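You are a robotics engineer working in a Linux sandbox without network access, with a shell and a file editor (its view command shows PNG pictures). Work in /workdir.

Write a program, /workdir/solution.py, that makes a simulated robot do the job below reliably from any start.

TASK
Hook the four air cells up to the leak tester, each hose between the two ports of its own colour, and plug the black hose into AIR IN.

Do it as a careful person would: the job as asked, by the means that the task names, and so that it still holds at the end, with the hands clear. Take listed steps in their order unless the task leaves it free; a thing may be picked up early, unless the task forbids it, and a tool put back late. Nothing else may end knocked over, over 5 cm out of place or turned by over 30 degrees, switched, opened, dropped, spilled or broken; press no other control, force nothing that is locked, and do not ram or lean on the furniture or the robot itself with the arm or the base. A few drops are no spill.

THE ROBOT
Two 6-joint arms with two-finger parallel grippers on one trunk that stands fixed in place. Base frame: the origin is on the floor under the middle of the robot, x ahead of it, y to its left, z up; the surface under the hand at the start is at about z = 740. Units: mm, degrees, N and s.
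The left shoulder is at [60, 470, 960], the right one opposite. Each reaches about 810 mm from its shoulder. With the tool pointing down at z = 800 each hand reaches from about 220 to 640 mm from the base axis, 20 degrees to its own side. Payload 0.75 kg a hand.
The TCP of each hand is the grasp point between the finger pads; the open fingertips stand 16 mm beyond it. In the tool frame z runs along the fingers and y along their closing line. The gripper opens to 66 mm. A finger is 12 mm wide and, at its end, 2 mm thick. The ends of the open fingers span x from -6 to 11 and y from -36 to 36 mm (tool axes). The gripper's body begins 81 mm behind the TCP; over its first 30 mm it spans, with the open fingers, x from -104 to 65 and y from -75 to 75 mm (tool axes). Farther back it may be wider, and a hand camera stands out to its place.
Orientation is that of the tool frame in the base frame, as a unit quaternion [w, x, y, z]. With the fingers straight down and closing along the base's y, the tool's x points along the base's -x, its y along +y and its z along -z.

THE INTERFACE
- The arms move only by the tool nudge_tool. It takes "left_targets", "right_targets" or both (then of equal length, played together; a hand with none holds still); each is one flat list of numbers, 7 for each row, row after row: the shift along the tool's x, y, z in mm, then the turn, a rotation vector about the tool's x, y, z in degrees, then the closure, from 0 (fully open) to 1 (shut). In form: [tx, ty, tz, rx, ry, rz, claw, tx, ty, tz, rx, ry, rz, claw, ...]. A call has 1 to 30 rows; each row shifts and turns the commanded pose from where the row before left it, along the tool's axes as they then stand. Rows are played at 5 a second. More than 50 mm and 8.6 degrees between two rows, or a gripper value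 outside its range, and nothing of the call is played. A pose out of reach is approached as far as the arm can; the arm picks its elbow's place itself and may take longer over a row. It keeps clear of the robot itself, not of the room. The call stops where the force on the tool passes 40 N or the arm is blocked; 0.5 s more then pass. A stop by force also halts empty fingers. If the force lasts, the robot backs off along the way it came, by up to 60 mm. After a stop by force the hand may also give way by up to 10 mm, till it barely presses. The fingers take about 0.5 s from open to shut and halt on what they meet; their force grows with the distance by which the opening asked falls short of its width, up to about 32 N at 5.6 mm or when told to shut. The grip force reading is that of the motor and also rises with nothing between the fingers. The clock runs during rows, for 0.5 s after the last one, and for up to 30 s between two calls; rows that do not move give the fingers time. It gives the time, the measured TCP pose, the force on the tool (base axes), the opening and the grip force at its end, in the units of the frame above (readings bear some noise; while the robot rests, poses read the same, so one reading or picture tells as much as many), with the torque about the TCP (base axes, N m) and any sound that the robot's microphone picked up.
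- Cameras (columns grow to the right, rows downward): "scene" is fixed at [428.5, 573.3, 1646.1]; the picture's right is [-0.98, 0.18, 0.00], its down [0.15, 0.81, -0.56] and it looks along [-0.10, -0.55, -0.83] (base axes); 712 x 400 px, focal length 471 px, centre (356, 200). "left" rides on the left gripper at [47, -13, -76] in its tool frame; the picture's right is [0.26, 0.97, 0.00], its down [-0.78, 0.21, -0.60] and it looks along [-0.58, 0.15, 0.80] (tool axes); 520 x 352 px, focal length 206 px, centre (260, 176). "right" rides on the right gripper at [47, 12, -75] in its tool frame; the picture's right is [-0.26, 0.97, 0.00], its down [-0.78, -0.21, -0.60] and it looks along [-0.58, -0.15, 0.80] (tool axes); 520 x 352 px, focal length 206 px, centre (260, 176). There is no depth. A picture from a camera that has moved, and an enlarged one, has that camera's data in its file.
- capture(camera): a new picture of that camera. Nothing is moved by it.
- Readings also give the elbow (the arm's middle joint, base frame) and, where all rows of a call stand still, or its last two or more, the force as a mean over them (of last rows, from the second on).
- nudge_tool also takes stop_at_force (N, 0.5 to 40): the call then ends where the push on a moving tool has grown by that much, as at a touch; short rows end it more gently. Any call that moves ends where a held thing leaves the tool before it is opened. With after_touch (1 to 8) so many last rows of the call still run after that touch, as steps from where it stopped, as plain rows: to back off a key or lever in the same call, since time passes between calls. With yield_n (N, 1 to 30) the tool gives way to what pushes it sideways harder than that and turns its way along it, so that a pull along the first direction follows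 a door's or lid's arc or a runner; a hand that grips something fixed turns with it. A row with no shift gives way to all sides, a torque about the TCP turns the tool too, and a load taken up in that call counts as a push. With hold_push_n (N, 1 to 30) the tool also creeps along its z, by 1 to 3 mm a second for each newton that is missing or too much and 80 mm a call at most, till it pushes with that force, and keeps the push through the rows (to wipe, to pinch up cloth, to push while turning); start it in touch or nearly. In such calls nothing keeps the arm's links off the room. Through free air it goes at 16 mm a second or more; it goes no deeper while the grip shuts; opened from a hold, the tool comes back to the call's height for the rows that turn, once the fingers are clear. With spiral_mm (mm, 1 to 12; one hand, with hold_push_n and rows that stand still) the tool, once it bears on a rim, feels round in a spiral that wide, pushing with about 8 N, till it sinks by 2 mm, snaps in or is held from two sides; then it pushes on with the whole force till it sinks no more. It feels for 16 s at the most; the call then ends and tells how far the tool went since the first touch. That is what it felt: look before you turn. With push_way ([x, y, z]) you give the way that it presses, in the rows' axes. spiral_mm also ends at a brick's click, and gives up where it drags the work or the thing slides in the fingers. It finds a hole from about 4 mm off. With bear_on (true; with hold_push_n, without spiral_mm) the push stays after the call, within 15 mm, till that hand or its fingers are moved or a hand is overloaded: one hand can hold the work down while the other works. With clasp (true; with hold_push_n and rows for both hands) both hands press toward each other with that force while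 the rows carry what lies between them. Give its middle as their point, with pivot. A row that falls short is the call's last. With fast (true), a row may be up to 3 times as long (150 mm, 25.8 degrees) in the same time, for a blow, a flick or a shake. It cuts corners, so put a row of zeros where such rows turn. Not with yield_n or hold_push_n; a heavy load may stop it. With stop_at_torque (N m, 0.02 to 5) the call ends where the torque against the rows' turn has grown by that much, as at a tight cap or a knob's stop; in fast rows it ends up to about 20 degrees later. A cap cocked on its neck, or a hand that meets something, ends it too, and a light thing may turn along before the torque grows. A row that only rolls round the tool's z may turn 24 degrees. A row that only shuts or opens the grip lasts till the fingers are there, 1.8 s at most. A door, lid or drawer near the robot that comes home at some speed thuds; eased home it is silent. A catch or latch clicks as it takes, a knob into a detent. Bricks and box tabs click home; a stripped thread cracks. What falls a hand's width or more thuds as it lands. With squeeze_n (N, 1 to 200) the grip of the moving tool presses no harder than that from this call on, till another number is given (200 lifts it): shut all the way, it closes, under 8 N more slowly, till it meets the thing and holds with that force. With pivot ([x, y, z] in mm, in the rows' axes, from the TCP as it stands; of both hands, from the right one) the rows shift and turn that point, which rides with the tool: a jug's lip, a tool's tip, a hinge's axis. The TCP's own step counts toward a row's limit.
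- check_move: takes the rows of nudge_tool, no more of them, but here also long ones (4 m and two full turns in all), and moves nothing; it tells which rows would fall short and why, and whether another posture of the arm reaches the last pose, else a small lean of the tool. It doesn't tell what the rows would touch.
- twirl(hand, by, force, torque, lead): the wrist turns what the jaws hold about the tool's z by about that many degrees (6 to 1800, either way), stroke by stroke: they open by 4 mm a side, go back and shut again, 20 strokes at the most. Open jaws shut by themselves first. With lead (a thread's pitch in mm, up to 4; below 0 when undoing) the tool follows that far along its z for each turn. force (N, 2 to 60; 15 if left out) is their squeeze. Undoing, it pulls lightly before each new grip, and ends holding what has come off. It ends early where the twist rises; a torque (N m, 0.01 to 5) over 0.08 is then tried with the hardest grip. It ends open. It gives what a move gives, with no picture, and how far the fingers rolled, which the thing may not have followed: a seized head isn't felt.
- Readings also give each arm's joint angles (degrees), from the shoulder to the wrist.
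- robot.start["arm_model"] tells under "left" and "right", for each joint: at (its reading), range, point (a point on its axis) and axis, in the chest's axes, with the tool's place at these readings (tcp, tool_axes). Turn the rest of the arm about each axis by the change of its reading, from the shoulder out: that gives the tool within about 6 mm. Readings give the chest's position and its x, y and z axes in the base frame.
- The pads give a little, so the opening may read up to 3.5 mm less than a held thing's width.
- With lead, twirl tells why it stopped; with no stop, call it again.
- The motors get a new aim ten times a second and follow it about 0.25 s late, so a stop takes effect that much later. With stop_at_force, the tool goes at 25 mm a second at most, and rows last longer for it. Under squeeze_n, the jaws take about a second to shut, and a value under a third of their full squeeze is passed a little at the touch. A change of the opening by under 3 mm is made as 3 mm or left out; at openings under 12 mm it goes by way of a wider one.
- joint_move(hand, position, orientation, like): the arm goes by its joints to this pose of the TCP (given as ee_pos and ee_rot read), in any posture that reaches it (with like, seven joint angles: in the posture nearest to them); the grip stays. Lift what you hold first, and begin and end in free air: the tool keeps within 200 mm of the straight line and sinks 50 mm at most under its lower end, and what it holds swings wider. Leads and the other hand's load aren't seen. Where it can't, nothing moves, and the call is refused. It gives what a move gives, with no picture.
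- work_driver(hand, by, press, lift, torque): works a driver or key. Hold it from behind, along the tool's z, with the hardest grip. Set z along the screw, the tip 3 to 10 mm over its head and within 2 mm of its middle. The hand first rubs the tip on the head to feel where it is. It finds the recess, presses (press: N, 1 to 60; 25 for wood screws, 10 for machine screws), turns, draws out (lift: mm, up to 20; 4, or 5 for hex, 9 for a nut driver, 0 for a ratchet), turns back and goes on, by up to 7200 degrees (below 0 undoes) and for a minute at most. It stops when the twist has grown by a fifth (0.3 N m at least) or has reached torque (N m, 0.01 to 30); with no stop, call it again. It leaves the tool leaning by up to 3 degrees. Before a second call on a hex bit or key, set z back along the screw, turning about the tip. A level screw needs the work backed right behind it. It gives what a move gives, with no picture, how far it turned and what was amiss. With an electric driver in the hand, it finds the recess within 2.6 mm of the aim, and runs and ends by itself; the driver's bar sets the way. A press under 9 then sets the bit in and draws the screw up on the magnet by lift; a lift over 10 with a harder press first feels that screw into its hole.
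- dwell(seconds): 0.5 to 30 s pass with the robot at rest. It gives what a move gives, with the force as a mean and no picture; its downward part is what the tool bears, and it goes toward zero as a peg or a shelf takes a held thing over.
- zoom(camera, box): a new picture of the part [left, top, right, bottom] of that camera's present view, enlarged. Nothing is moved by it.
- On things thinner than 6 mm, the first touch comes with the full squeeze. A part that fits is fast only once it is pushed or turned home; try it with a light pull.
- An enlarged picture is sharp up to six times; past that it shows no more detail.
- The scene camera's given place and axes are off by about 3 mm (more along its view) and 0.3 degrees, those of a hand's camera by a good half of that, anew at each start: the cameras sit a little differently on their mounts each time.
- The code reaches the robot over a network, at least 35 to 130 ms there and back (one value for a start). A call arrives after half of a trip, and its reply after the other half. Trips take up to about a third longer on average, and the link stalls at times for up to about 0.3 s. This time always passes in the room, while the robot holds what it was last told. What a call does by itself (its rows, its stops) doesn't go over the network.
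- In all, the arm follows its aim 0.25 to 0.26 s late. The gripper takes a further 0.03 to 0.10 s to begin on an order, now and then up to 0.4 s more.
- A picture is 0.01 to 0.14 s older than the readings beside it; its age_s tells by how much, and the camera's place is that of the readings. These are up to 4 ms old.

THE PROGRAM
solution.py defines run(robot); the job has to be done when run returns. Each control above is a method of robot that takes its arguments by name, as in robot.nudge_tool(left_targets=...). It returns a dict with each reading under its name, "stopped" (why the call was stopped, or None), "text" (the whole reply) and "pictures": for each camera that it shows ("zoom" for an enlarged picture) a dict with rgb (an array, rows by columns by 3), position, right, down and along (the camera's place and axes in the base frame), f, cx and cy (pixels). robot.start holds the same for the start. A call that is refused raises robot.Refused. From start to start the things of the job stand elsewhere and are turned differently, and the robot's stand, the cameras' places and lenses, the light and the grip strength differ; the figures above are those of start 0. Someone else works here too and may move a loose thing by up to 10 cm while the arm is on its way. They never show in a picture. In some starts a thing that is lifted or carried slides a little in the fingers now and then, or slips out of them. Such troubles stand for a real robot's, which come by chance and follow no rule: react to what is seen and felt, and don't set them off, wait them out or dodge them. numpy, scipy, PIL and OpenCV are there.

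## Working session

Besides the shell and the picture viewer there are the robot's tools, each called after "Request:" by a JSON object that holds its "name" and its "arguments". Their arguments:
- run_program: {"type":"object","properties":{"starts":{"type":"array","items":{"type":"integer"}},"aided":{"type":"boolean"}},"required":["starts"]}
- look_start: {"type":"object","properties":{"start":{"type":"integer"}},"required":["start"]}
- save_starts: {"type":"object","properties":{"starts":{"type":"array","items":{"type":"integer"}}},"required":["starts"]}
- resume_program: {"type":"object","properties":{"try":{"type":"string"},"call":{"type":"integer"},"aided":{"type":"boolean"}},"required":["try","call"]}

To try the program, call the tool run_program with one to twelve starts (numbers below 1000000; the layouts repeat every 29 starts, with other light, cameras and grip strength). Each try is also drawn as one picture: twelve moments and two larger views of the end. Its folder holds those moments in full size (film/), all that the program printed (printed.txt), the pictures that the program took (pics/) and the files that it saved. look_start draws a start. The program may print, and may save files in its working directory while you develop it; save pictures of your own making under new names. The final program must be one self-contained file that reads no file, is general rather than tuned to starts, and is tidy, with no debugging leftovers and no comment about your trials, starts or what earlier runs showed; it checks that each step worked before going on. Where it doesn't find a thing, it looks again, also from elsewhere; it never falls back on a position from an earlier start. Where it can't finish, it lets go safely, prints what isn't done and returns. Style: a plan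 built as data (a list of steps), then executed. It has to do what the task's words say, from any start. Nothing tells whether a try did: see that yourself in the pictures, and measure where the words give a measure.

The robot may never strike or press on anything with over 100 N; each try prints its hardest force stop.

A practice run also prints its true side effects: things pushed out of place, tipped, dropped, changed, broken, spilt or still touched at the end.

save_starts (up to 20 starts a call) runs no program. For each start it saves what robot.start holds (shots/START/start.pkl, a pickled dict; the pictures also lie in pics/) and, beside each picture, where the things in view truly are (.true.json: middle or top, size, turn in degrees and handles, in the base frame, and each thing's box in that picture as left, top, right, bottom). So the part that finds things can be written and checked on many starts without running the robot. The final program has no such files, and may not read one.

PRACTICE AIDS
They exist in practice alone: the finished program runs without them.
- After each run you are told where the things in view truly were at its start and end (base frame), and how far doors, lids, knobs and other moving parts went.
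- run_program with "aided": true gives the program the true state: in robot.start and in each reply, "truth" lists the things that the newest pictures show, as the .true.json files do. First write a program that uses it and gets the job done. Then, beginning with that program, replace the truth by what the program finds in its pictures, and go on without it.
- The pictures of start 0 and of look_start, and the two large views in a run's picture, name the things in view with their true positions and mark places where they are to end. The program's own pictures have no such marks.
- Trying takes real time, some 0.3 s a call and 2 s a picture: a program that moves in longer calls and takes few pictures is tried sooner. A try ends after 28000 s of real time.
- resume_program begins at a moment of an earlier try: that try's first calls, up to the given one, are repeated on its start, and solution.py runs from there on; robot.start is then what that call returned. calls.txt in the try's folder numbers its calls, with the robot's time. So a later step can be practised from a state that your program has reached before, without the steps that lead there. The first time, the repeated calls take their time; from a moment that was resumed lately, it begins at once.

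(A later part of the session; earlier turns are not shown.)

```bash
cd /workdir && cat dev/p2_vis.py
```

```text
# ------------------------------------------------------------------ vision

class View:
    """A picture with the pose and lens of its camera."""

    def __init__(self, picture):
        self.rgb = picture["rgb"].astype(np.float32)
        self.linear = (self.rgb / 255) ** 2.2
        self.size = np.array(self.rgb.shape[1::-1])
        self.f = picture["f"]
        self.centre = np.array([picture["cx"], picture["cy"]]) - 0.5
        axes = np.column_stack([picture["right"], picture["down"], picture["along"]])
        self.pose = Pose(np.array(picture["position"], float), Rotation.from_matrix(axes).as_matrix())
        self.joints = None
        self.tool = None
        self._tints = {}

    def project(self, points):
        local = self.pose.local(points)
        return local[..., :2] / np.maximum(local[..., 2:], 1) * self.f + self.centre

    def rays(self, pixels):
        flat = (np.asarray(pixels, float) - self.centre) / self.f
        return np.concatenate([flat, np.ones_like(flat[..., :1])], -1) @ self.pose.R.T

    def on_level(self, pixels, height):
        rays = self.rays(pixels)
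        return self.pose.p + rays * (height - self.pose.p[2]) / np.minimum(rays[..., 2:], -1e-3)

    def scale(self, points):
        """Pixels per mm at these points."""
        return self.f / np.maximum(self.pose.local(points)[..., 2], 1)

    def shows(self, pixels, margin=0):
        return ((pixels >= margin) & (pixels <= self.size - 1 - margin)).all(-1)

    def tint(self, colour):
        """How much each pixel looks like the colour: about 1 on it, 0 off it."""
        if colour not in self._tints:
            r, g, b = cv2.split(cv2.GaussianBlur(self.rgb, (0, 0), 0.8))
            top = np.maximum(np.maximum(r, g), b) + 12
            if colour == "black":
                bright = cv2.dilate(cv2.blur(top, (9, 9)), np.ones((61, 61), np.uint8))
                tint = (np.log(cv2.blur(bright, (31, 31)) / top) - 0.25) / 0.85
                tint *= np.clip(2.5 - 5 * (top - 12 - np.minimum(np.minimum(r, g), b)) / top, 0, 1)
            elif colour == "red":
                tint = (r - np.maximum(g, b)) / top / 0.55
            elif colour == "yellow":
                tint = (np.minimum(r, g) - b) / top / 0.55
            elif colour == "green":
                tint = (g - np.maximum(r, b)) / top / 0.3
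            else:
                tint = ((b - r) / top - 0.3) / 0.35 * np.clip(8 * (b - g) / top, 0, 1)
            self._tints[colour] = np.clip(tint, 0, 1).astype(np.float32)
        return self._tints[colour]


def sample(image, pixels):
    pixels = np.asarray(pixels, np.float32)
    flat = pixels.reshape(-1, pixels.shape[-2], 2)
    values = cv2.remap(image, flat, None, cv2.INTER_LINEAR, borderMode=cv2.BORDER_REPLICATE)
    return values.reshape(pixels.shape[:-1] + image.shape[2:])


def find_edges(view, colour, pixels, normals, reach):
    """How far out along each normal the colour ends, and whether it does."""
    steps = np.arange(-reach - 1, reach + 1.1, 0.5)
    tint = sample(view.tint(colour), pixels[:, None] + normals[:, None] * steps[:, None])
    fall = tint[:, :-4] - tint[:, 4:]
    best = (fall * (1 - 0.4 * (steps[2:-2] / reach) ** 2)).argmax(1)
    offsets = steps[2:-2][best]
    found = fall[np.arange(len(best)), best] > 0.13
    steps = np.arange(-3, 3.1, 0.25)
    across = pixels[:, None] + normals[:, None] * (offsets[:, None] + steps)[..., None]
    light = sample(view.linear, across)
    inner, outer = light[:, :3].mean(1, keepdims=True), light[:, -3:].mean(1, keepdims=True)
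    share = ((light - outer) * (inner - outer)).sum(2) / (((inner - outer) ** 2).sum(2) + 1e-7)
    offsets = offsets + steps[0] - 0.125 + 0.25 * np.clip(share, -0.2, 1.2).sum(1)
    return offsets, found & view.shows(across).all(1)


def round_blobs(view, colour):
    """The middles of the elliptic patches of a colour."""
    mask = (view.tint(colour) > 0.6).astype(np.uint8)
    blobs = []
    for outline in cv2.findContours(mask, cv2.RETR_EXTERNAL, cv2.CHAIN_APPROX_NONE)[0]:
        area = cv2.contourArea(outline)
        if area > 25 and len(outline) >= 8:
            middle, (short, long), _ = cv2.fitEllipse(outline)
            if abs(np.pi * short * long / 4 / area - 1) < 0.1 and short > 0.3 * long:
                radius = (long + 1) / 2 / view.scale(view.on_level(middle, PORT_HEIGHT))
                if 0.7 < radius / DISC_RADIUS < 1.6:
                    blobs.append(np.array(middle))
    return blobs


def find_panel(view, panel):
    """Looks for the panel's row of four coloured ports; sets its pose and slots."""
    rows = []
    for pixels in itertools.product(*[round_blobs(view, colour) for colour in COLOURS]):
        pixels = np.array(pixels)
        points = view.on_level(pixels, PORT_HEIGHT)
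        order = np.argsort(-points[:, 1])
        steps = -np.diff(points[order], axis=0)
        crooked = np.linalg.svd(pixels - pixels.mean(0))[1][1]
        uneven = np.abs(np.linalg.norm(steps, axis=1) / panel.pitch - 1).max()
        if crooked < 2.5 and uneven < 0.22 and angle_between(steps.sum(0), Y) < 30:
            rows.append((crooked + 10 * uneven, points[order], [COLOURS[i] for i in order]))
    if not rows:
        return False
    _, points, names = min(rows, key=lambda row: row[0])
    if panel.count > len(names):        # AIR IN is the tester's leftmost port
        names, points = ["black"] + names, np.vstack([2 * points[0] - points[1], points])
    panel.slots = {name: ((panel.count - 1) / 2 - i) * panel.pitch for i, name in enumerate(names)}
    panel.pose = level_frame(np.mean(points, 0), np.cross(points[0] - points[-1], Z))
    return True


def fit_disc(view, colour, port, slack):
    """Where a port truly is, from the rim of its disc; None if too little of it shows."""
    angles = np.linspace(0, 2 * np.pi, 60, endpoint=False)
    ring = DISC_RADIUS * np.column_stack([0 * angles, np.cos(angles), np.sin(angles)])
    shift = np.zeros(3)
    for reach in (max(3.0, slack * view.scale(port.p)), 3.0, 2.0):
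        pixels = view.project(port.apply(ring + shift))
        tangents = np.roll(pixels, -1, 0) - np.roll(pixels, 1, 0)
        normals = unit(tangents[:, ::-1] * [1, -1] + 1e-9)
        normals *= np.sign(((pixels - pixels.mean(0)) * normals).sum())
        offsets, found = find_edges(view, colour, pixels, normals, reach)
        if found.sum() < 24:
            return None
        edges = pixels + normals * offsets[:, None]

        def misfit(s):
            gaps = ((view.project(port.apply(ring + s)) - edges) * normals).sum(1)
            return np.r_[gaps[found], s[0] * 0.8]

        fit = least_squares(misfit, shift, loss="cauchy", f_scale=reach / 6)
        shift = fit.x
    agree = np.abs(fit.fun[:-1]) < 0.7
    if agree.sum() < 30 or np.linalg.svd(normals[found][agree])[1][1] < 2.8:
        return None
    return Pose(port.apply(shift), port.R)


PLUG_VERTICES = np.array([(s, r * np.cos(a), r * np.sin(a)) for s, r in PLUG_PROFILE
                          for a in np.radians(np.arange(0, 360, 30))])
PLUG_PARTS = (np.arange(0, 36), np.arange(24, 48), np.arange(48, 96))   # body, boot, nipple


def plug_outline(view, plug):
    """Points on the outline of a plug's body and boot (plug frame), with their normals."""
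    pixels = view.project(plug.apply(PLUG_VERTICES)).astype(np.float32)
    hulls = [part[cv2.convexHull(pixels[part], returnPoints=False)[:, 0]] for part in PLUG_PARTS]
    hose = cv2.convexHull(view.project(plug.apply(np.vstack([
        PLUG_VERTICES[48:60] + (PLUG_TAIL - PLUG_FACE) * X,
        PLUG_VERTICES[36:48] - 12 * X]))).astype(np.float32))
    spacing = max(1.5, 0.7 * view.scale(plug.p))
    points, normals = [], []
    for hull in hulls[:2]:
        covers = [pixels[other] for other in hulls if other is not hull] + [hose]
        for i, j in zip(hull, np.roll(hull, -1)):
            edge = pixels[j] - pixels[i]
            count = int(np.linalg.norm(edge) / spacing + 0.5)
            normal = unit(edge[::-1] * [1, -1] + 1e-9)
            normal *= np.sign(normal @ (pixels[i] - pixels[hull].mean(0)))
            for t in (np.arange(count) + 0.5) / max(count, 1):
                probe = tuple(map(float, pixels[i] + t * edge + 2 * normal))
                if all(cv2.pointPolygonTest(cover, probe, False) < 0 for cover in covers):
                    points.append(PLUG_VERTICES[i] * (1 - t) + PLUG_VERTICES[j] * t)
                    normals.append(normal)
    return np.array(points).reshape(-1, 3), np.array(normals).reshape(-1, 2)


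def fit_plug(view, colour, plug, prior, reaches, hidden=None):
    """Fits the plug's outline to the picture. Gives its pose and the share of it that agrees.

    prior(pose) lists how far a pose is from what is expected, in standard deviations;
    reaches are the search widths in mm; hidden(points) marks points that cannot be seen.
    """
    agreement = 0.0
    scale = view.scale(plug.p)
    for reach in reaches:
        points, normals = plug_outline(view, plug)
        if hidden is not None:
            keep = ~hidden(plug.apply(points))
            points, normals = points[keep], normals[keep]
        if len(points) < 12:
            return plug, 0.0
        pixels = view.project(plug.apply(points))
        offsets, found = find_edges(view, colour, pixels, normals, max(2.0, reach * scale))
        if found.sum() < 10:
            return plug, 0.0
        edges = pixels + normals * offsets[:, None]
        noise = max(0.4, 0.06 * scale, 0.25 * reach * scale)

        def gaps(pose):
            return ((view.project(pose.apply(points)) - edges) * normals).sum(1)[found]

        def misfit(six):
            pose = plug.varied(six)
            softened = gaps(pose) / noise
            return np.r_[0.6 * np.sign(softened) * np.sqrt(np.log1p(softened ** 2)), prior(pose), six[3] / 12]

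        plug = plug.varied(least_squares(misfit, np.zeros(6), x_scale=[1, 1, 1, 5, 3, 3], max_nfev=12).x)
        agreement = (np.abs(gaps(plug)) < max(0.8, 0.25 * scale)).sum() / len(points)
    return plug, agreement


def lying_prior(height_sd, pitch_sd):
    return lambda pose: [(pose.p[2] - BENCH - PLUG_RADIUS) / height_sd, np.degrees(pose.R[2, 0]) / pitch_sd]


def plug_likeness(view, colour, middles, axes):
    """For each middle and axis: how well the colour forms a plug with a hose behind it."""
    sights = unit(middles - view.pose.p)
    sides = unit(np.cross(axes, sights))
    slant = np.abs((axes * sights).sum(1))
    bulge = (PLUG_RADIUS * slant / np.sqrt(1.02 - slant ** 2))[:, None]

    def look(spots, stretch=0):
        along, across = np.array(spots, float).T
        points = (middles[:, None] + (along + stretch * bulge)[..., None] * axes[:, None]
                  + across[:, None] * sides[:, None])
        return sample(view.tint(colour), view.project(points))

    body = look([(s, t) for s in (-11, -6, 0, 6, 11) for t in (-5.5, 0, 5.5)] + [(-16, 0), (-21, 0)]).mean(1)
    flanks = look([(s, t) for s in (-12, -4, 4, 12) for t in (-11.5, 11.5)]).mean(1)
    ahead = look([(16, -6), (16, 6), (21, -7), (21, 7), (31, 0), (36, 0), (36, -4), (36, 4)], 1).mean(1)
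    neck = look([(-21, -8), (-21, 8)], -0.7).mean(1)
    hose = np.mean([look([(s, t * (s + 18) / 12) for t in range(-4, 5)]).max(1) for s in (-30, -37, -44)], 0)
    return body - 0.6 * flanks - 0.4 * ahead - 0.2 * neck + 0.25 * (hose - 1)


def find_plugs(view, colour, allowed, height_sd):
    """The plugs of a colour that lie on the bench where allowed(points) holds, the likeliest first."""
    rows, columns = np.indices(view.rgb.shape[:2])
    points = view.on_level(np.dstack([columns, rows]), BENCH + PLUG_RADIUS)
    mask = cv2.morphologyEx((view.tint(colour) > 0.5).astype(np.uint8), cv2.MORPH_CLOSE, np.ones((3, 3), np.uint8))
    thickness = cv2.distanceTransform(mask, cv2.DIST_L2, 5) / view.scale(points)
    ridge = (thickness > 3.8) & (thickness < 14) & (thickness > 0.9 * cv2.dilate(thickness, np.ones((9, 9), np.uint8)))
    spots = points[ridge][np.argsort(np.abs(thickness[ridge] - PLUG_RADIUS - 1))]
    spots = spots[allowed(spots)]
    shifts = np.array([(x, y, 0) for x in np.arange(-9, 10, 1.5) for y in np.arange(-9, 10, 1.5)])
    axes = np.array([heading(yaw) for yaw in range(0, 360, 10)])
    plugs = []
    for _ in range(14):
        if len(spots) == 0:
            break
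        middles, ways = np.repeat(spots[0] + shifts, len(axes), 0), np.tile(axes, (len(shifts), 1))
        likeness = plug_likeness(view, colour, middles, ways)
        best = likeness.argmax()
        spots = spots[np.linalg.norm(spots - spots[0], axis=1) > 12]
        if likeness[best] > 0.3:
            plug, agreement = fit_plug(view, colour, level_frame(middles[best], ways[best]),
                                       lying_prior(height_sd, 6), (3, 2, 1, 0.6))
            plugs.append((likeness[best] + agreement, plug))
    kept = []
    for merit, plug in sorted(plugs, key=lambda entry: -entry[0]):
        if merit > 0.95 and all(np.linalg.norm(plug.p - other.p) > 15 for _, other in kept):
            kept.append((merit, plug))
    return [plug for _, plug in kept]



def among_fingers(view, gap, beyond):
    """A test for points that a finger hides or, within beyond mm, stands behind."""
    def test(points):
        ends = view.tool.local(points)
        sights = unit(ends - view.tool.local(view.pose.p))
        x, y, z = (ends[:, None] + np.arange(-60.0, beyond, 1.0)[:, None] * sights[:, None]).transpose(2, 0, 1)
        width, depth = finger_section(z)
        outward = np.abs(y) - gap / 2
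        return ((z < FINGER_END + 1) & (np.abs(x) < width + 1) & (outward > -0.7) & (outward < depth + 1)).any(1)
    return test
```

```bash
cd /workdir && cat dev/p3_arm.py && cat dev/p4_job.py && cat dev/dbg.py && cat tmp/lib.py
```

```text
# -------------------------------------------------------------------- arms

class Arm:
    """One arm, steered in joint space so that its joints' friction can be allowed for.

    Joint angles are as the motors read them; offsets turns them into true ones.
    """
    JOINTS = [0, 1, 3, 4, 5, 6]
    STIFFNESS = np.array([2.5, 4.5, 7.8, 1.1, 2.0, 0.5])        # N m per degree

    def __init__(self, robot, side):
        self.robot, self.side = robot, side
        self.sign = 1 if side == "left" else -1
        model = robot.start["arm_model"][side]
        chest = Pose(np.array(robot.start["chest position"]), np.array(robot.start["chest axes"]).T)
        self.zero = np.array(model["at"])[self.JOINTS]
        self.limits = np.array(model["range"])[self.JOINTS].T
        self.pivots = chest.apply(np.array(model["point"])[self.JOINTS])
        self.axes = unit(np.array(model["axis"])[self.JOINTS] @ chest.R.T)
        self.home = chest @ Pose(np.array(model["tcp"]), Rotation.from_matrix(np.array(model["tool_axes"]).T).as_matrix())
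        self._lens = View(robot.start["pictures"][side])
        self.mount = self.home.inverse() @ self._lens.pose
        self.offsets = np.zeros(6)
        self.mount_error = np.zeros(6)
        # A joint stays behind its aim by its sag, plus or minus its friction. Both are learnt on the way.
        self.lag = np.array([[0, -1.1, -0.25, -0.12, 0.1, -0.05], [0.2, 0.9, 0.33, 0.18, 0.17, 0.12]]).T
        self.lag_doubt = np.array([np.diag([0.4, 0.3 * friction]) ** 2 for friction in self.lag[:, 1]])
        self.q, self.aim = self.zero.copy(), self.zero.copy()
        self.astray = True          # whether the robot's aim may differ from this one
        self.claw = 0.0
        self.reply = robot.start
        self.rest = self.solve(Pose(np.array([110, self.sign * 190, 1100]), hand_turn(-60 * self.sign, 0)))

    def chain(self, q):
        """The tool's pose and Jacobian at these joint angles."""
        link = Pose(np.zeros(3), np.eye(3))
        pivots, axes = [], []
        for pivot, axis, angle in zip(self.pivots, self.axes, q - self.zero):
            pivots.append(link.apply(pivot))
            axes.append(link.R @ axis)
            joint = turn(axis * angle)
            link = link @ Pose(pivot - joint @ pivot, joint)
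        tool = link @ self.home
        return tool, np.vstack([np.radians(np.cross(axes, tool.p - np.array(pivots))).T, np.array(axes).T])

    def tool(self, q=None):
        return self.chain((self.q if q is None else q) + self.offsets)[0]

    def camera(self, q=None):
        return self.tool(q) @ self.mount.varied(self.mount_error)

    def lens(self, q=None):
        """A stand-in for the hand camera's view, to tell where things would show."""
        self._lens.pose = self.camera(q)
        return self._lens

    def converge(self, pose, q, point=np.zeros(3), weights=np.eye(3) * 3):
        """Joint angles near q that bring a point of the tool, and its turn, to where they are in pose."""
        q = q.copy()
        for _ in range(40):
            tool, jacobian = self.chain(q)
            moves = jacobian[:3] + np.radians(np.cross(jacobian[3:].T, tool.R @ point)).T
            rows = np.vstack([moves, weights @ jacobian[3:]])
            error = np.r_[pose.apply(point) - tool.apply(point), weights @ turn_vector(pose.R @ tool.R.T)]
            step = np.linalg.solve(rows.T @ rows + 0.003 * np.eye(6), rows.T @ error)
            q += step * min(1, 20 / (np.abs(step).max() + 1e-9))
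            if np.abs(step).max() < 0.005:
                break
        return q

    def solve(self, pose):
        """Joint angles for a true tool pose; None if the arm does not get there with ease."""
        way = pose.apply(-WRIST * Z) - self.pivots[1]
        if np.linalg.norm(way) > ARM_LENGTH:
            return None
        q = self.converge(pose, np.array([-self.sign * yaw_of(way), 10, 80, 0, 70, 0]))
        tool = self.chain(q)[0]
        if np.linalg.norm(tool.p - pose.p) > 0.5 or np.linalg.norm(turn_vector(tool.R @ pose.R.T)) > 0.5:
            return None
        if np.sin(np.radians(q[4])) < 0:
            q = self.converge(pose, q * [1, 1, 1, 1, -1, 1] + [0, 0, 0, 180, 0, 180])
        q = (q - self.offsets + 180) % 360 - 180
        return q if self.room(q) > 0 else None

    def near(self, pose, q=None):
        """Joint angles for a true tool pose that lies close to the present one, or to that of q."""
        q = self.converge(pose, (self.q if q is None else q) + self.offsets) - self.offsets
        return np.clip(q, self.limits[0] + 2, self.limits[1] - 2)

    def room(self, q):
        """How many degrees the joints are from their limits and from a straight elbow or wrist."""
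        return min((q - self.limits[0]).min() - 4, (self.limits[1] - q).min() - 4, q[2] - 20, q[4] - 12)

    def gaze(self, point, hand, distance):
        """The tool pose with this turn from which the camera sees a point above the fingers."""
        return Pose(point - hand @ self.mount.apply(distance * unit(np.array([0, -0.6, 1]))), hand)

    def take(self, reply):
        self.reply = reply
        w, x, y, z = reply[self.side + "_ee_rot"]
        read = Pose(np.array(reply[self.side + "_ee_pos"]), Rotation.from_quat([x, y, z, w]).as_matrix())
        self.q = self.converge(read, np.array(reply[self.side + "_joint angles"])[self.JOINTS])

    @property
    def gap(self):
        return self.reply[self.side + "_finger_gap"]

    def send(self, aims):
        """Plays one row for each of these aims. Gives what was heard."""
        heard = ""
        for first in range(0, len(aims), 30):
            rows = []
            before = self.chain(self.aim)[0]
            for aim in aims[first:first + 30]:
                after = self.chain(aim)[0]
                step = before.inverse() @ after
                rows += [*step.p, *turn_vector(step.R), self.claw]
                before, self.aim = after, aim
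            self.take(self.robot.nudge_tool(**{self.side + "_targets": [float(v) for v in rows]}))
            trace("send", self.side, len(rows) // 7, self.aim, self.q, self.reply)  #DBG
            heard += self.reply["text"]
            if self.reply["stopped"] or "out of reach" in self.reply["text"]:
                self.aim, self.astray = self.q.copy(), True
                dbg("STOP", self.reply["stopped"], [t for t in self.reply["text"].splitlines() if "reach" in t])  #DBG
                raise Setback("the %s arm was held up" % self.side)
        return heard

    def jump(self, q):
        """Goes to these joint angles by the robot's own path, which also makes the aim known."""
        pose = self.chain(q)[0]
        x, y, z, w = Rotation.from_matrix(pose.R).as_quat().tolist()
        self.take(self.robot.joint_move(hand=self.side, position=pose.p.tolist(), orientation=[w, x, y, z],
                                        like=np.insert(q, 2, 0).tolist()))
        self.aim, self.astray = q.copy(), False

    def spread(self, start, goal, stride):
        """Aims from start to goal in rows that move the tool by about a stride at most."""
        speeds = np.array([self.chain(start + (goal - start) * t)[1] @ (goal - start) for t in np.linspace(0, 1, 7)])
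        count = int(np.ceil(max(np.linalg.norm(speeds[:, :3], axis=1).max() / stride, 1e-6,
                                np.linalg.norm(speeds[:, 3:], axis=1).max() / 7, np.abs(goal - start).max() / 14)))
        return [start + (goal - start) * (i + 1) / count for i in range(count)]

    def lead(self, way):
        """How far the aim has to lie from where the joints are to stop, coming this way."""
        return self.lag[:, 0] + self.lag[:, 1] * np.clip(way / 0.04, -1, 1)

    def strain(self, point, force):
        """How much farther the aim has to lie for a point of the tool to press with this force."""
        tool, jacobian = self.chain(self.q + self.offsets)
        return (np.degrees(force) @ jacobian[:3] + np.cross(point - tool.p, force) @ jacobian[3:]) / 1000 / self.STIFFNESS

    def move(self, *stops, stride=35.0, free=True):
        """Moves through these joint angles. A move that ends in free air tells the joints' lag."""
        aims, place, start = [], self.q, self.q
        for stop in stops:
            way = stop - place
            for aim in self.spread(place, stop, stride):
                aims += self.spread(aims[-1] if aims else self.aim, aim + self.lead(way), 45)
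            place = stop
        heard = self.send(aims)
        self.lag_doubt[:, 0, 0] += min(0.4, 0.008 * np.abs(self.q - start).max()) ** 2
        if len(stops) == 1:
            way = np.where(np.abs(self.q - start) > 0.1, self.q - start, way)
        for joint in np.flatnonzero(free & (np.abs(way) > (0.1 if len(stops) == 1 else 0.6))):
            row = np.array([1, np.sign(way[joint])])
            doubt = self.lag_doubt[joint]
            gain = doubt @ row / (row @ doubt @ row + 0.1 ** 2)
            self.lag[joint] += gain * np.clip(self.aim[joint] - self.q[joint] - row @ self.lag[joint], -0.8, 0.8)
            doubt -= np.outer(gain, row @ doubt)
        return heard

    def ask_gap(self, gap):
        """Sets the opening for the rows that follow."""
        self.claw = float(np.clip(1 - gap / FULL_GAP, 0, 1))

    def grip(self, gap):
        self.ask_gap(gap)
        self.send([self.aim])

    def slide(self, *poses, stride=15.0, free=True):
        """Moves through these tool poses, which lie close by."""
        return self.move(*[self.near(pose) for pose in poses], stride=stride, free=free)

    def look(self, points=None, most=6.0):
        """A picture of the hand camera with its true pose, enlarged round these points if given."""
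        if points is None:
            picture = self.robot.capture(camera=self.side)["pictures"][self.side]
        else:
            picture = enlarged(self.robot, self.side, self.lens(), points, most)
        view = View(picture)
        view.joints = self.converge(view.pose @ self.mount.inverse(), self.q)
        self.q = view.joints
        view.pose, view.tool = self.camera(), self.tool()
        return view


def enlarged(robot, camera, lens, points, most=6.0):
    """The picture of a camera, enlarged as far as it still shows these points."""
    pixels = np.clip(lens.project(points), 0, lens.size)
    span = np.clip((np.ptp(pixels, axis=0) / lens.size).max(), 1 / most, 1) * lens.size
    corner = np.clip((pixels.min(0) + pixels.max(0) - span) / 2, 0, lens.size - span)
    return robot.zoom(camera=camera, box=[int(round(v)) for v in (*corner, *(corner + span))])["pictures"]["zoom"]


def calibrate(arms, panels, sightings):
    """Fits joint offsets, camera mounts and panel poses to the ports seen.

    A sighting is (arm, view, panel, colour, pixel).
    """
    spreads = np.r_[0.4, 0.5, 0.5, 3, 3, 4, 1.5, 1.5, 2.5, 0.2, 0.2, 0.2]
    guess = np.r_[np.concatenate([np.r_[arm.offsets, arm.mount_error] for arm in arms]),
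                  np.concatenate([np.r_[panel.pose.p, yaw_of(panel.pose.R[:, 0])] for panel in panels])]

    def misfit(values):
        for arm, part in zip(arms, values[:12 * len(arms)].reshape(-1, 12)):
            arm.offsets, arm.mount_error = part[:6].copy(), part[6:].copy()
        for panel, part in zip(panels, values[12 * len(arms):].reshape(-1, 4)):
            panel.pose = Pose(part[:3].copy(), turn(part[3] * Z))
        for view, arm in {view: arm for arm, view, *_ in sightings}.items():
            view.pose = arm.camera(view.joints)
        gaps = np.concatenate([view.project(panel.port(colour).p) - pixel
                               for _, view, panel, colour, pixel in sightings]) / 0.25
        return np.r_[np.sign(gaps) * np.sqrt(8 * (np.sqrt(1 + gaps ** 2 / 4) - 1)),
                     values[:12 * len(arms)] / np.tile(spreads, len(arms)),
                     [(panel.pose.p[2] - PORT_HEIGHT) / 0.5 for panel in panels]]

    misfit(least_squares(misfit, guess, max_nfev=40).x)



# ---------------------------------------------------------------- the cell

class Cell:
    """The two arms and the two panels: where they are and how to move among them."""
    TRAVEL_HEIGHT = 845.0

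    def __init__(self, robot):
        self.robot = robot
        self.arms = {side: Arm(robot, side) for side in ("left", "right")}
        self.panels = make_panels()
        self.tester, self.rack = self.panels
        self.scene = View(robot.start["pictures"]["scene"])
        self.sightings = []

    def arms_for(self, panel):
        return sorted(self.arms.values(), key=lambda arm: arm.side != panel.hand)

    def clearance(self, tool, gap=30):
        """How far the hand at this pose is from the panels and the stand, and its body from the bench."""
        body = tool.apply(HAND_BODY)
        points = np.vstack([body, tool.apply(finger_points(gap))])
        return min(body[:, 2].min() - BENCH - 15, box_distance(points, [STAND]).min(),
                   *[panel.clearance(points).min() for panel in self.panels if panel.pose])

    def raised(self, arm, q):
        """Joint angles for the same hand turn, high enough to travel and well clear of things."""
        tool = arm.tool(q)
        rise = max(0.0, self.TRAVEL_HEIGHT - tool.p[2])
        poses = [tool.shifted((rise + up) * Z + ahead * X) for up in (0, 40) for ahead in (0, -20, 20, -40, 40, -65)]
        return arm.near(max(poses, key=lambda pose: min(30, self.clearance(pose))), q)

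    def travel(self, arm, goal):
        """Moves up, across and down to the goal by a way that is clear."""
        if not self.parked(arm, goal):
            self.park(*[other for other in self.arms.values() if other is not arm])
        start, end = self.raised(arm, arm.q), self.raised(arm, goal)
        hubs = [arm.solve(Pose(np.array([300, arm.sign * y, z]), hand_turn(0, 10))) for y, z in ((150, 930), (300, 930), (200, 1030))]
        for way in [[start, end]] + [[start, hub, end] for hub in hubs]:
            tools = [arm.tool(q) for a, b in zip(way, way[1:]) for q in arm.spread(a, b, 25)]
            if all(self.clearance(tool) > 12 and tool.p[2] > self.TRAVEL_HEIGHT - 35 for tool in tools):
                return arm.move(*way, goal)
        raise Setback("no clear way for the %s arm" % arm.side)

    def parked(self, arm, q):
        return np.abs(arm.rest - q).max() < 8

    def park(self, *arms):
        for arm in arms:
            if not self.parked(arm, arm.q):
                self.travel(arm, arm.rest)
            if arm.astray:
                arm.jump(arm.rest)

    def look_from_above(self, arms, point, yaw, radius):
        """A picture of a place on the bench from the first of these hands that gets there."""
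        for arm, turned, tilt, lean, distance in itertools.product(
                arms, (0, -0.5, -1), (15, 0, -15), (0, 20, -20), (200, 260)):
            pose = arm.gaze(point, hand_turn(yaw * (1 + turned), tilt, lean), distance)
            goal = arm.solve(pose) if self.clearance(pose) > 25 else None
            if goal is not None and abs(goal[3]) < 110:
                self.travel(arm, goal)
                return arm.look(around(point, radius))
        raise Setback("no hand gets near enough to look")

    def overview(self, panel):
        """The scene camera's picture of the bench before a panel."""
        self.park(*self.arms.values())
        corners = panel.pose.apply([(x, y, BENCH - PORT_HEIGHT) for x in (-BENCH_DEPTH - 20, 20) for y in panel.reach])
        return View(enlarged(self.robot, "scene", self.scene, corners))

    def on_bench(self, points):
        """Whether points lie on the free part of the bench before the panels."""
        x, y, _ = self.tester.pose.local(points).T
        clear = np.minimum(*[panel.clearance(points) for panel in self.panels])
        return (x > -BENCH_DEPTH - 18) & (x < 80) & (np.abs(y + 220) < 620) & (clear > -8)

    def survey(self, panel):
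        """Finds a panel and calibrates its arm on the ports."""
        arm = self.arms[panel.hand]
        self.park(*self.arms.values())
        middle = 100 if panel is self.tester else self.tester.pose.p[1] - 350
        for x, y, tilt in ((310, 0, 42), (360, 0, 42), (330, 70, 48), (330, -70, 48), (260, 0, 35)):
            self.travel(arm, arm.solve(Pose(np.array([x, middle + y, 970]), hand_turn(0, tilt, 10 * arm.sign))))
            view = arm.look()
            keep("survey", view)  #DBG
            if find_panel(view, panel):
                break
        else:
            raise Setback("the %s's ports were not found" % panel.name)
        self.sight(arm, view, panel)
        stations = self.stations(arm, panel)
        while stations:
            self.travel(arm, stations.pop(np.linalg.norm(np.array(stations) - arm.q, axis=1).argmin()))
            self.sight(arm, arm.look(), panel)

    def stations(self, arm, panel):
        """Five postures, as unlike as may be, from which the hand camera sees the ports."""
        options = []
        for yaw, tilt, lean, distance in itertools.product((-35, -12, 12, 35), (10, 30, 50), (-30, 0, 30), (170, 260)):
            pose = arm.gaze(panel.pose.p, hand_turn(yaw, tilt, lean), distance)
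            q = arm.solve(pose)
            if q is not None and pose.p[2] > 830 and abs(q[3]) < 110 and self.clearance(pose, FULL_GAP) > 45:
                pixels = arm.lens(q).project([panel.port(colour).p for colour in COLOURS])
                if ((pixels > 18) & (pixels < [500, 100])).all(1).sum() >= 3:
                    options.append(q)
        chosen = [arm.q]
        for _ in range(min(5, len(options))):
            chosen.append(max(options, key=lambda q: np.linalg.norm(np.array(chosen) - q, axis=1).min()))
        return chosen[1:]

    def sight(self, arm, view, panel):
        """Adds the ports that a picture shows to the calibration."""
        marks = []  #DBG
        for colour in COLOURS:
            port = panel.port(colour)
            expected = view.project(port.p)
            blob = min(round_blobs(view, colour), key=lambda b: np.linalg.norm(b - expected), default=None)
            if blob is not None and np.linalg.norm(blob - expected) < 60:
                guess = view.pose.p + view.rays(blob) * view.pose.local(port.p)[2]
                disc = fit_disc(view, colour, Pose(guess, port.R), 3)
                if disc:
                    self.sightings.append((arm, view, panel, colour, view.project(disc.p)))
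                    marks.append(disc.p)  #DBG
        keep("cal", view, marks=marks)  #DBG
        if self.sightings:
            calibrate(list(self.arms.values()), [p for p in self.panels if p.pose], self.sightings)
        dbg("cal", arm.side, len(marks), arm.offsets, arm.mount_error[:3], panel.pose.p, yaw_of(panel.pose.R[:, 0]))  #DBG
        trace("state", [(a.offsets, a.mount_error) for a in self.arms.values()], [(p.pose.p, p.pose.R, p.slots) for p in self.panels if p.pose])  #DBG

import pickle, time
TRACE = []
np.set_printoptions(suppress=True, linewidth=200, precision=2)
def trace(*a):
    TRACE.append(tuple(x.copy() if isinstance(x, np.ndarray) else ({k: v for k, v in x.items() if k != 'pictures'} if isinstance(x, dict) else x) for x in a))
LOGF = []
def dbg(*a):
    if not LOGF: LOGF.append(open('dbg.txt', 'w'))
    print(*[('%.2f' % x if isinstance(x, (float, np.floating)) else x) for x in a], file=LOGF[0], flush=True)
NPIC = [0]
def keep(tag, view, colour=None, plugs=(), marks=(), **more):
    NPIC[0] += 1
    im = view.rgb.astype(np.uint8).copy()
    for plug in plugs:
        if plug is None: continue
        pts, _ = plug_outline(view, plug)
        for p in view.project(plug.apply(np.vstack([pts, PLUG_TIP * X]))): cv2.circle(im, tuple(int(round(np.clip(a, -9e3, 9e3))) for a in p), 1, (255, 0, 255), -1)
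    for m in marks: cv2.circle(im, tuple(int(round(np.clip(a, -9e3, 9e3))) for a in view.project(m)), 1, (0, 255, 255), -1)
    cv2.imwrite('v%03d_%s.jpg' % (NPIC[0], tag), im[..., ::-1])
    pk = lambda q: None if q is None else (q.p, q.R)
    TRACE.append(('view', NPIC[0], tag, dict(rgb=view.rgb.astype(np.uint8), f=view.f, centre=view.centre, pose=pk(view.pose), tool=pk(view.tool), joints=view.joints, colour=colour, plugs=[pk(q) for q in plugs], **{k: pk(v) if isinstance(v, Pose) else v for k, v in more.items()})))
    dbg('  pic', NPIC[0], tag)
def dump():
    pickle.dump(TRACE, open('trace.pkl', 'wb'))
import sol
from sol import *
sol.keep=lambda *a,**k:None; sol.dbg=lambda *a:None
class Rb:
    def __init__(s,st): s.start=st
def start(n): return pickle.load(open(f'/workdir/shots/{n}/start.pkl','rb'))
def load(run): return pickle.load(open(f'/workdir/runs/{run}/trace.pkl','rb'))
def mkview(d):
    p,R=d['pose']
    v=View(dict(rgb=d['rgb'],f=d['f'],cx=d['centre'][0]+.5,cy=d['centre'][1]+.5,position=p,right=R[:,0],down=R[:,1],along=R[:,2]))
    v.tool=d['tool'] and Pose(*d['tool']); v.joints=d['joints']; return v
def views(T,tag=''): return [(e[1],e[2],mkview(e[3]),e[3]) for e in T if e[0]=='view' and e[2].startswith(tag)]
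def mkcell(T):
    c=Cell(Rb(start(0))); e=[e for e in T if e[0]=='state'][-1]
    for a,(o,m) in zip(c.arms.values(),e[1]): a.offsets,a.mount_error=o,m
    for P,(p,R,s) in zip(c.panels,e[2]): P.pose,P.slots=Pose(p,R),s
    return c
```

```bash
cd /workdir && grep -n "plug handling" runs/012_start8/solution.py; sed -n '/plug handling/,/^import pickle/p' runs/012_start8/solution.py; ls runs/012_start8 | head -30; cat runs/012_start8/dbg.txt | tail -80
```

```text
771:# ------------------------------------------------------------ plug handling
# ------------------------------------------------------------ plug handling

@dataclass(eq=False)
class Grasp:
    """A way to take a lying plug by its sides, with the fingertips on the bench."""
    arm: Arm
    tilt: float
    lean: float = 0.0
    gap: float = 30.0

    def pose(self, plug):
        hand = hand_turn(yaw_of(plug.R[:, 0]), self.tilt, self.lean)
        height = BENCH - (finger_points(self.gap) @ hand[2]).min()
        return Pose(plug.p + hand[:, 2] * (height - plug.p[2]) / hand[2, 2], hand)


def around(point, radius):
    return point + radius * np.vstack([np.eye(3), -np.eye(3)])


def inspect(cell, grasp, colour, plug):
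    """Hovers over a plug and measures it with the hand camera until the hand is lined up."""
    arm = grasp.arm
    for attempt in range(4):
        goal = arm.solve(grasp.pose(plug).shifted(32 * Z))
        if goal is None:
            raise Setback("the %s plug is out of reach" % colour)
        arm.claw = 1 - grasp.gap / FULL_GAP
        if attempt == 0:
            cell.travel(arm, goal)
        else:
            arm.move(goal)
        view = arm.look(around(plug.p, 45))
        seen = find_plugs(view, colour, lambda points: np.linalg.norm(points - plug.p, axis=1) < 45, 2.0)
        keep("hover", view, colour, seen)  #DBG
        if not seen:
            raise Setback("the %s plug is not where it was seen" % colour)
        before, plug = plug, seen[0]
        dbg("hover", plug.p, yaw_of(plug.R[:, 0]), "was", before.p, yaw_of(before.R[:, 0]), "err", arm.tool().p - arm.tool(goal).p)  #DBG
        if np.linalg.norm(plug.p - before.p) < 10 and angle_between(plug.R[:, 0], before.R[:, 0]) < 10:
            return plug
    raise Setback("the %s plug could not be measured" % colour)


def pick(cell, grasp, colour, plug):
    """Takes a plug off the bench. Gives its expected pose in the tool frame."""
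    arm = grasp.arm
    pose = grasp.pose(plug)
    stops = [arm.solve(pose.shifted(height * Z), arm.q) for height in (28, 12, -2, 60)]
    if any(stop is None for stop in stops):
        raise Setback("the %s plug is out of reach" % colour)
    arm.move(*stops[:2], stride=20)
    dbg("above", arm.tool().p - arm.tool(stops[1]).p)  #DBG
    arm.move(stops[2], stride=8, free=False)
    dbg("down", arm.tool().p - pose.p, arm.reply[arm.side + "_force"])  #DBG
    arm.grip(0)
    held = arm.tool().inverse() @ plug
    dbg("shut", arm.tool().p - pose.p, arm.gap, held.p)  #DBG
    arm.move(stops[3], stride=20)
    if not 12 < arm.gap < 17:
        raise Setback("the %s plug is not in the fingers" % colour)
    return level_in_hand(held)


def level_in_hand(held):
    """The pose that the finger pads force on a plug: centred, and parallel to them."""
    axis = unit(held.R[:, 0] * [1, 0, 1])
    return Pose(held.p * [1, 0, 1], np.column_stack([axis, Y, np.cross(axis, Y)]))


def measure_held(arm, colour, held):
    """Measures the plug in the fingers. Gives its pose in the tool frame."""
    view = arm.look(around(arm.tool().apply(held.p), 22))
    hidden = among_fingers(view, 2 * PLUG_RADIUS, 60 if colour == "black" else 0)

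    def prior(pose):
        local = view.tool.inverse() @ pose
        return [*((local.p - held.p) / [4, 1.2, 4]), np.degrees(local.R[1, 0]) / 2,
                np.degrees(local.R[:, 0] @ held.R[:, 2]) / 10]

    plug, agreement = fit_plug(view, colour, view.tool @ held, prior, (4, 2.5, 1.5, 0.8, 0.5), hidden)
    local = view.tool.inverse() @ plug
    keep("held", view, colour, [plug], held=held)  #DBG
    dbg("held", agreement, local.p, "yaw", np.degrees(local.R[1, 0]), "tilt", np.degrees(np.arcsin(local.R[2, 0])), "gap", arm.gap)  #DBG
    return local


def plugging_pose(port, held, roll):
    """The tool pose that has the held plug home in the port, rolled about the port's axis."""
    side = unit(Y - held.R[:, 0] * held.R[1, 0])
    plug = Pose(held.p, np.column_stack([held.R[:, 0], side, np.cross(held.R[:, 0], side)]))
    return port @ Pose(-PLUG_FACE * X, turn(roll * X)) @ plug.inverse()


def best_roll(cell, arm, port, held):
    """The roll about the port's axis that leaves the arm most at ease; None if none will do."""
    options = []
    for roll in (0, 12, -12, 24, -24, 36, -36):
        pose = plugging_pose(port, held, roll)
        qs = [arm.solve(pose @ Pose(shift, np.eye(3))) for shift in (np.zeros(3), np.array([-12, 0, -60]))]
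        if all(q is not None and abs(q[3]) < 125 for q in qs) and cell.clearance(pose, 26) > 1:
            options.append((min(25, *[arm.room(q) for q in qs]) - 0.2 * abs(roll), roll))
    return max(options)[1] if options else None


def push_home(arm, port, held, roll):
    """Feeds the nipple into the hole and presses straight till the plug snaps in."""
    way = port.R[:, 0]
    home = plugging_pose(port, held, roll)
    length = PLUG_TIP - PLUG_FACE

    def tip():
        return port.local(arm.tool().apply(held.apply(PLUG_TIP * X)))

    def at(depth):
        return arm.converge(home.shifted((depth - length) * way), arm.q + arm.offsets) - arm.offsets

    for depth in (-10, -6.5, -3.5, -3, -3, -2.5):
        arm.move(at(depth))
        dbg("align", depth, tip(), arm.reply[arm.side + "_force"])  #DBG
        if depth > -4 and np.linalg.norm(tip()[1:]) < 0.8:
            break
    force, trim = 0.0, np.zeros(6)
    for _ in range(18):
        depth = tip()[0]
        goal = at(depth + 2.5)
        heard = arm.send([goal + arm.lead(goal - arm.q) + arm.strain(port.p, force * way) + trim])
        dbg("push", force, tip(), arm.reply[arm.side + "_force"], arm.q - at(tip()[0]), "snap" in heard)  #DBG
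        if "snap" in heard:
            return
        trim += 0.5 * (at(tip()[0]) - arm.q)
        force += 3.5 if tip()[0] - depth < 1.5 else 0
        if force > 30:
            break
    raise Setback("the plug did not snap in")


def raw(arm, rows, **k):
    r = arm.robot.nudge_tool(**{arm.side + "_targets": [float(v) for row in rows for v in (*row, 0, 0, 0, arm.claw)]}, **k)
    arm.take(r)
    t = r["text"]
    dbg("RAW", k, "|", t[:t.find("time")][:400], "|", t[t.rfind("chest axes"):][60:], r["stopped"], r[arm.side + "_force"], r["time"])
    return r


def try_plug(cell, panel, colour, variant):
    arm = cell.arms[panel.hand]
    view = cell.overview(panel)
    seen = find_plugs(view, colour, lambda P: cell.on_bench(P) & ((P[:, 1] > 0) == (panel is cell.tester)), 0.5)
    if not seen: raise Setback('unseen')
    keep("scene", view, colour, seen)
    grasp = Grasp(arm, TILT)
    if cell.clearance(grasp.pose(seen[0]), 30) < 8: raise Setback('wall')
    plug = inspect(cell, grasp, colour, seen[0])
    held = pick(cell, grasp, colour, plug)
    port = panel.port(colour)
    roll = best_roll(cell, arm, port, held)
    dbg("roll", roll)
    home = plugging_pose(port, held, roll)
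    way, up = port.R[:, 0], port.R @ turn(roll * X) @ Z
    cell.travel(arm, arm.solve(home.shifted(-35 * way + 55 * up + (22 if panel is cell.tester else -22) * Y)))
    held = measure_held(arm, colour, held)
    view = arm.look(around(port.p, 30))
    disc = fit_disc(view, colour, port, 6)
    keep("port", view, colour, marks=[port.p] + ([disc.p] if disc else []))
    dbg("port", None if disc is None else disc.p - port.p)
    port = disc or port
    home = plugging_pose(port, held, roll)
    tip = lambda: port.local(arm.tool().apply(held.apply(PLUG_TIP * X)))
    arm.move(arm.solve(home.shifted(-34 * way + 8 * up), arm.q), arm.solve(home.shifted(-28 * way), arm.q), stride=15)
    try:
        push_home(arm, port, held, roll)
    except Setback as e:
        dbg("FAILED", e)
    dbg("lag", arm.lag.T.ravel())
    arm.move(arm.q, free=False)
    measure_held(arm, colour, held)
    arm.grip(26)
    dbg("open", tip())
    arm.move(arm.solve(home.shifted(-8 * way + 45 * up), arm.q), stride=15)
    view = arm.look(around(port.p - 15 * way, 35))
    keep("done", view, colour, [port @ Pose(-PLUG_FACE * X, np.eye(3))], port=port)
    panel.plugged.add(colour)


def run(robot):
    try:
        cell = Cell(robot)
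        for panel in cell.panels:
            cell.survey(panel)
        trace("state", [(a.offsets, a.mount_error) for a in cell.arms.values()], [(p.pose.p, p.pose.R, p.slots) for p in cell.panels])
        for panel, colour, variant in [(P, c, 0) for P in cell.panels for c in ("blue", "green", "red")] + [(cell.tester, "black", 0)]:
            try:
                dbg("=====", panel.name, colour, variant)
                try_plug(cell, panel, colour, variant)
            except Setback as e:
                dbg("SETBACK", e)
                cell.arms[panel.hand].grip(30)
    finally:
        dump()

import pickle, time
calls.txt
dbg.txt
film
film.png
pics
printed.txt
solution.py
trace.pkl
v001_survey.jpg
v002_cal.jpg
v003_cal.jpg
v004_cal.jpg
v005_cal.jpg
v006_cal.jpg
v007_cal.jpg
v008_survey.jpg
v009_cal.jpg
v010_cal.jpg
v011_cal.jpg
v012_cal.jpg
v013_cal.jpg
v014_cal.jpg
v015_scene.jpg
v016_hover.jpg
v017_hover.jpg
v018_held.jpg
v019_port.jpg
v020_held.jpg
v021_done.jpg
v022_scene.jpg
align -10 [-10.27   0.96  -1.03] [-10.3, -5.8, 5.5]
align -6.50 [-7.44 -0.3  -1.4 ] [-10.7, -6.0, 5.1]
align -3.50 [-3.54 -0.65 -0.15] [-10.9, -5.5, 5.9]
push 0.00 [-0.93 -0.71  0.25] [-9.7, -6.9, 5.3] [ 0.01  0.02 -0.15  0.52  0.21 -0.13] False
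push 0.00 [ 1.43  0.25 -0.1 ] [-12.8, -5.4, 7.1] [ 0.06  0.06 -0.18  0.48  0.13 -0.64] False
push 0.00 [ 2.74  0.56 -0.29] [-16.4, -5.9, 9.2] [ 0.07  0.08 -0.09  0.1   0.01  0.31] False
push 3.50 [ 5.39  0.27 -0.01] [-16.5, -5.6, 7.1] [-0.07 -0.09  0.05 -0.01 -0.27  0.09] False
push 3.50 [ 6.12  0.46 -0.15] [-21.6, -6.6, 9.4] [-0.06 -0.07 -0.    0.14 -0.26 -0.3 ] False
push 7.00 [ 7.16  0.46 -0.28] [-26.8, -7.1, 9.7] [-0.    0.01 -0.13  0.41 -0.09 -0.72] False
push 10.50 [ 8.27  0.44 -0.43] [-28.1, -4.9, 9.6] [ 0.09  0.13 -0.05 -0.15  0.1   0.43] False
push 14.00 [ 9.6   0.47 -0.33] [-30.5, -4.9, 7.6] [ 0.08  0.1   0.02 -0.33  0.07  0.23] False
push 17.50 [11.85  0.64 -0.25] [-28.7, -4.1, 5.5] [-0.07 -0.07  0.04  0.01 -0.29 -0.81] True
lag [-0.03 -1.24 -0.29  0.14  0.13 -0.11  0.16  1.14  0.55  0.23  0.24  0.25]
  pic 46 held
held 0.66 [ 1.84 -0.8  11.62] yaw -0.48 tilt 39.92 gap 14.60
open [11.44 -0.32 -0.63]
  pic 47 done
===== rack red 0
  pic 48 scene
  pic 49 hover
hover [ 342.56 -296.38  746.8 ] -63.61 was [ 347.39 -295.24  748.  ] -64.58 err [ 2.06 -0.61  2.71]
above [ 2.52  0.42 -0.33]
down [2.2  0.07 1.28] [-3.9, -2.7, 17.9]
shut [-0.1  -1.18  1.22] 14.60 [ 1.64  0.69 12.43]
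roll -12
  pic 50 held
held 0.96 [ 3.17 -0.78 10.11] yaw 0.52 tilt 40.33 gap 14.60
  pic 51 port
port [-0.47  0.49  0.1 ]
align -10 [-10.47   0.08  -1.64] [-10.2, -12.5, 4.6]
align -6.50 [-6.34  1.02 -0.62] [-9.0, -9.8, 4.6]
align -3.50 [-3.19 -0.27  0.08] [-11.0, -9.5, 4.9]
push 0.00 [-0.65 -0.55 -0.2 ] [-11.1, -10.7, 4.7] [-0.04 -0.    0.04  0.01  0.01  0.03] False
push 0.00 [ 1.2   0.09 -0.2 ] [-12.6, -11.8, 5.9] [-0.04  0.01 -0.1   0.31 -0.03 -0.13] False
push 0.00 [ 2.35  0.15 -0.05] [-14.6, -13.2, 6.5] [ 0.08  0.14 -0.27  0.21  0.34  0.05] False
push 3.50 [ 3.28  0.29 -0.19] [-18.3, -12.9, 5.8] [ 0.08  0.18 -0.33  0.3   0.4  -0.56] False
push 7.00 [ 5.9   0.31 -0.18] [-18.8, -11.9, 4.6] [-0.01 -0.    0.05 -0.09 -0.14  0.07] False
push 7.00 [ 6.31  0.21 -0.17] [-19.8, -12.7, 4.5] [-0.01 -0.02  0.08 -0.11 -0.16  0.09] False
push 10.50 [ 6.63  0.35 -0.01] [-22.7, -11.1, 4.4] [-0.01 -0.02  0.01  0.03 -0.08 -0.58] False
push 14.00 [ 7.33  0.35 -0.22] [-21.2, -4.5, 3.4] [ 0.04  0.05  0.   -0.18 -0.06  0.65] False
push 17.50 [ 7.65  0.52 -0.35] [-25.8, -5.0, 4.3] [ 0.04  0.09 -0.08 -0.02 -0.02  0.24] False
push 21.00 [ 8.37  0.5  -0.47] [-31.3, -9.5, 2.7] [ 0.06  0.11 -0.05 -0.17  0.04 -0.37] False
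push 24.50 [11.1   0.58 -0.38] [-28.5, -5.3, 0.8] [-0.06 -0.1   0.32 -0.4  -0.55 -0.03] True
lag [ 0.04 -1.5  -0.19 -0.17  0.19  0.25  0.14  1.15  0.56  0.21  0.23  0.27]
  pic 52 held
held 0.72 [ 3.25 -0.67  9.63] yaw 0.45 tilt 40.00 gap 14.60
open [11.3   0.11 -0.12]
  pic 53 done
===== tester black 0
  pic 54 scene
  pic 55 hover
hover [471.21 300.61 745.03] -7.60 was [482.12 310.21 748.02] -8.03 err [ 2.4  -0.2   2.42]
  pic 56 hover
hover [470.8  301.32 745.71] -8.27 was [471.21 300.61 745.03] -7.60 err [ 0.94 -0.51  4.09]
above [-1.18 -0.44 -2.34]
down [-0.06 -0.5   1.27] [-17.9, 6.7, 21.0]
shut [ 2.46 -0.59  1.37] 14.40 [ 2.98  0.25 12.98]
roll 24
  pic 57 held
held 0.74 [ 2.58 -0.61 11.8 ] yaw 0.01 tilt 39.79 gap 14.40
  pic 58 port
port [ 1.27 -0.11 -0.71]
align -10 [-8.72 -0.45  0.77] [-8.7, 5.9, 6.3]
align -6.50 [-5.68  0.01  0.3 ] [-8.3, 6.4, 4.9]
align -3.50 [-3.14  0.05 -0.2 ] [-9.4, 6.6, 6.0]
push 0.00 [-0.88 -0.39 -0.76] [-9.0, 6.2, 5.7] [ 0.06  0.19 -0.22  0.24  0.13 -0.17] False
push 0.00 [ 1.71 -0.61 -0.1 ] [-7.2, 4.2, 1.1] [ 0.05  0.07 -0.21  0.37  0.08 -0.19] False
push 0.00 [ 3.   -0.48 -0.28] [-9.8, 3.6, 7.6] [ 0.01  0.01  0.08 -0.25 -0.19  0.5 ] False
push 3.50 [ 4.91 -0.35 -0.35] [-11.9, 7.7, 5.7] [ 0.12  0.2  -0.25  0.21  0.31 -0.03] False
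push 3.50 [ 6.03 -0.52 -0.34] [-12.8, 3.9, 0.7] [ 0.1   0.15 -0.15  0.05  0.23 -0.74] False
push 7.00 [ 7.24 -0.48 -0.5 ] [-19.0, 6.3, 5.9] [-0.02  0.03 -0.03  0.08 -0.2   0.27] False
push 10.50 [ 7.86 -0.49 -0.43] [-23.9, 6.6, 6.0] [-0.06 -0.01 -0.17  0.54 -0.14 -1.02] False
push 14.00 [ 8.78 -0.54 -0.44] [-25.4, 4.2, 5.4] [ 0.03  0.05  0.06 -0.25 -0.14  0.39] False
push 17.50 [ 9.86 -0.02 -0.3 ] [-26.3, 3.4, 3.7] [-0.    0.02  0.09 -0.24 -0.06 -0.07] False
push 21.00 [12.05 -0.29 -0.4 ] [-24.7, 1.0, 2.2] [-0.05 -0.03  0.12 -0.19 -0.22 -0.48] True
lag [-0.04 -1.25 -0.66  0.01  0.32 -0.13  0.21  1.21  0.27  0.16  0.27  0.16]
  pic 59 held
held 0.32 [ 2.88 -0.65 11.62] yaw -0.04 tilt 40.45 gap 14.40
open [11.92 -0.46 -0.4 ]
  pic 60 done
```

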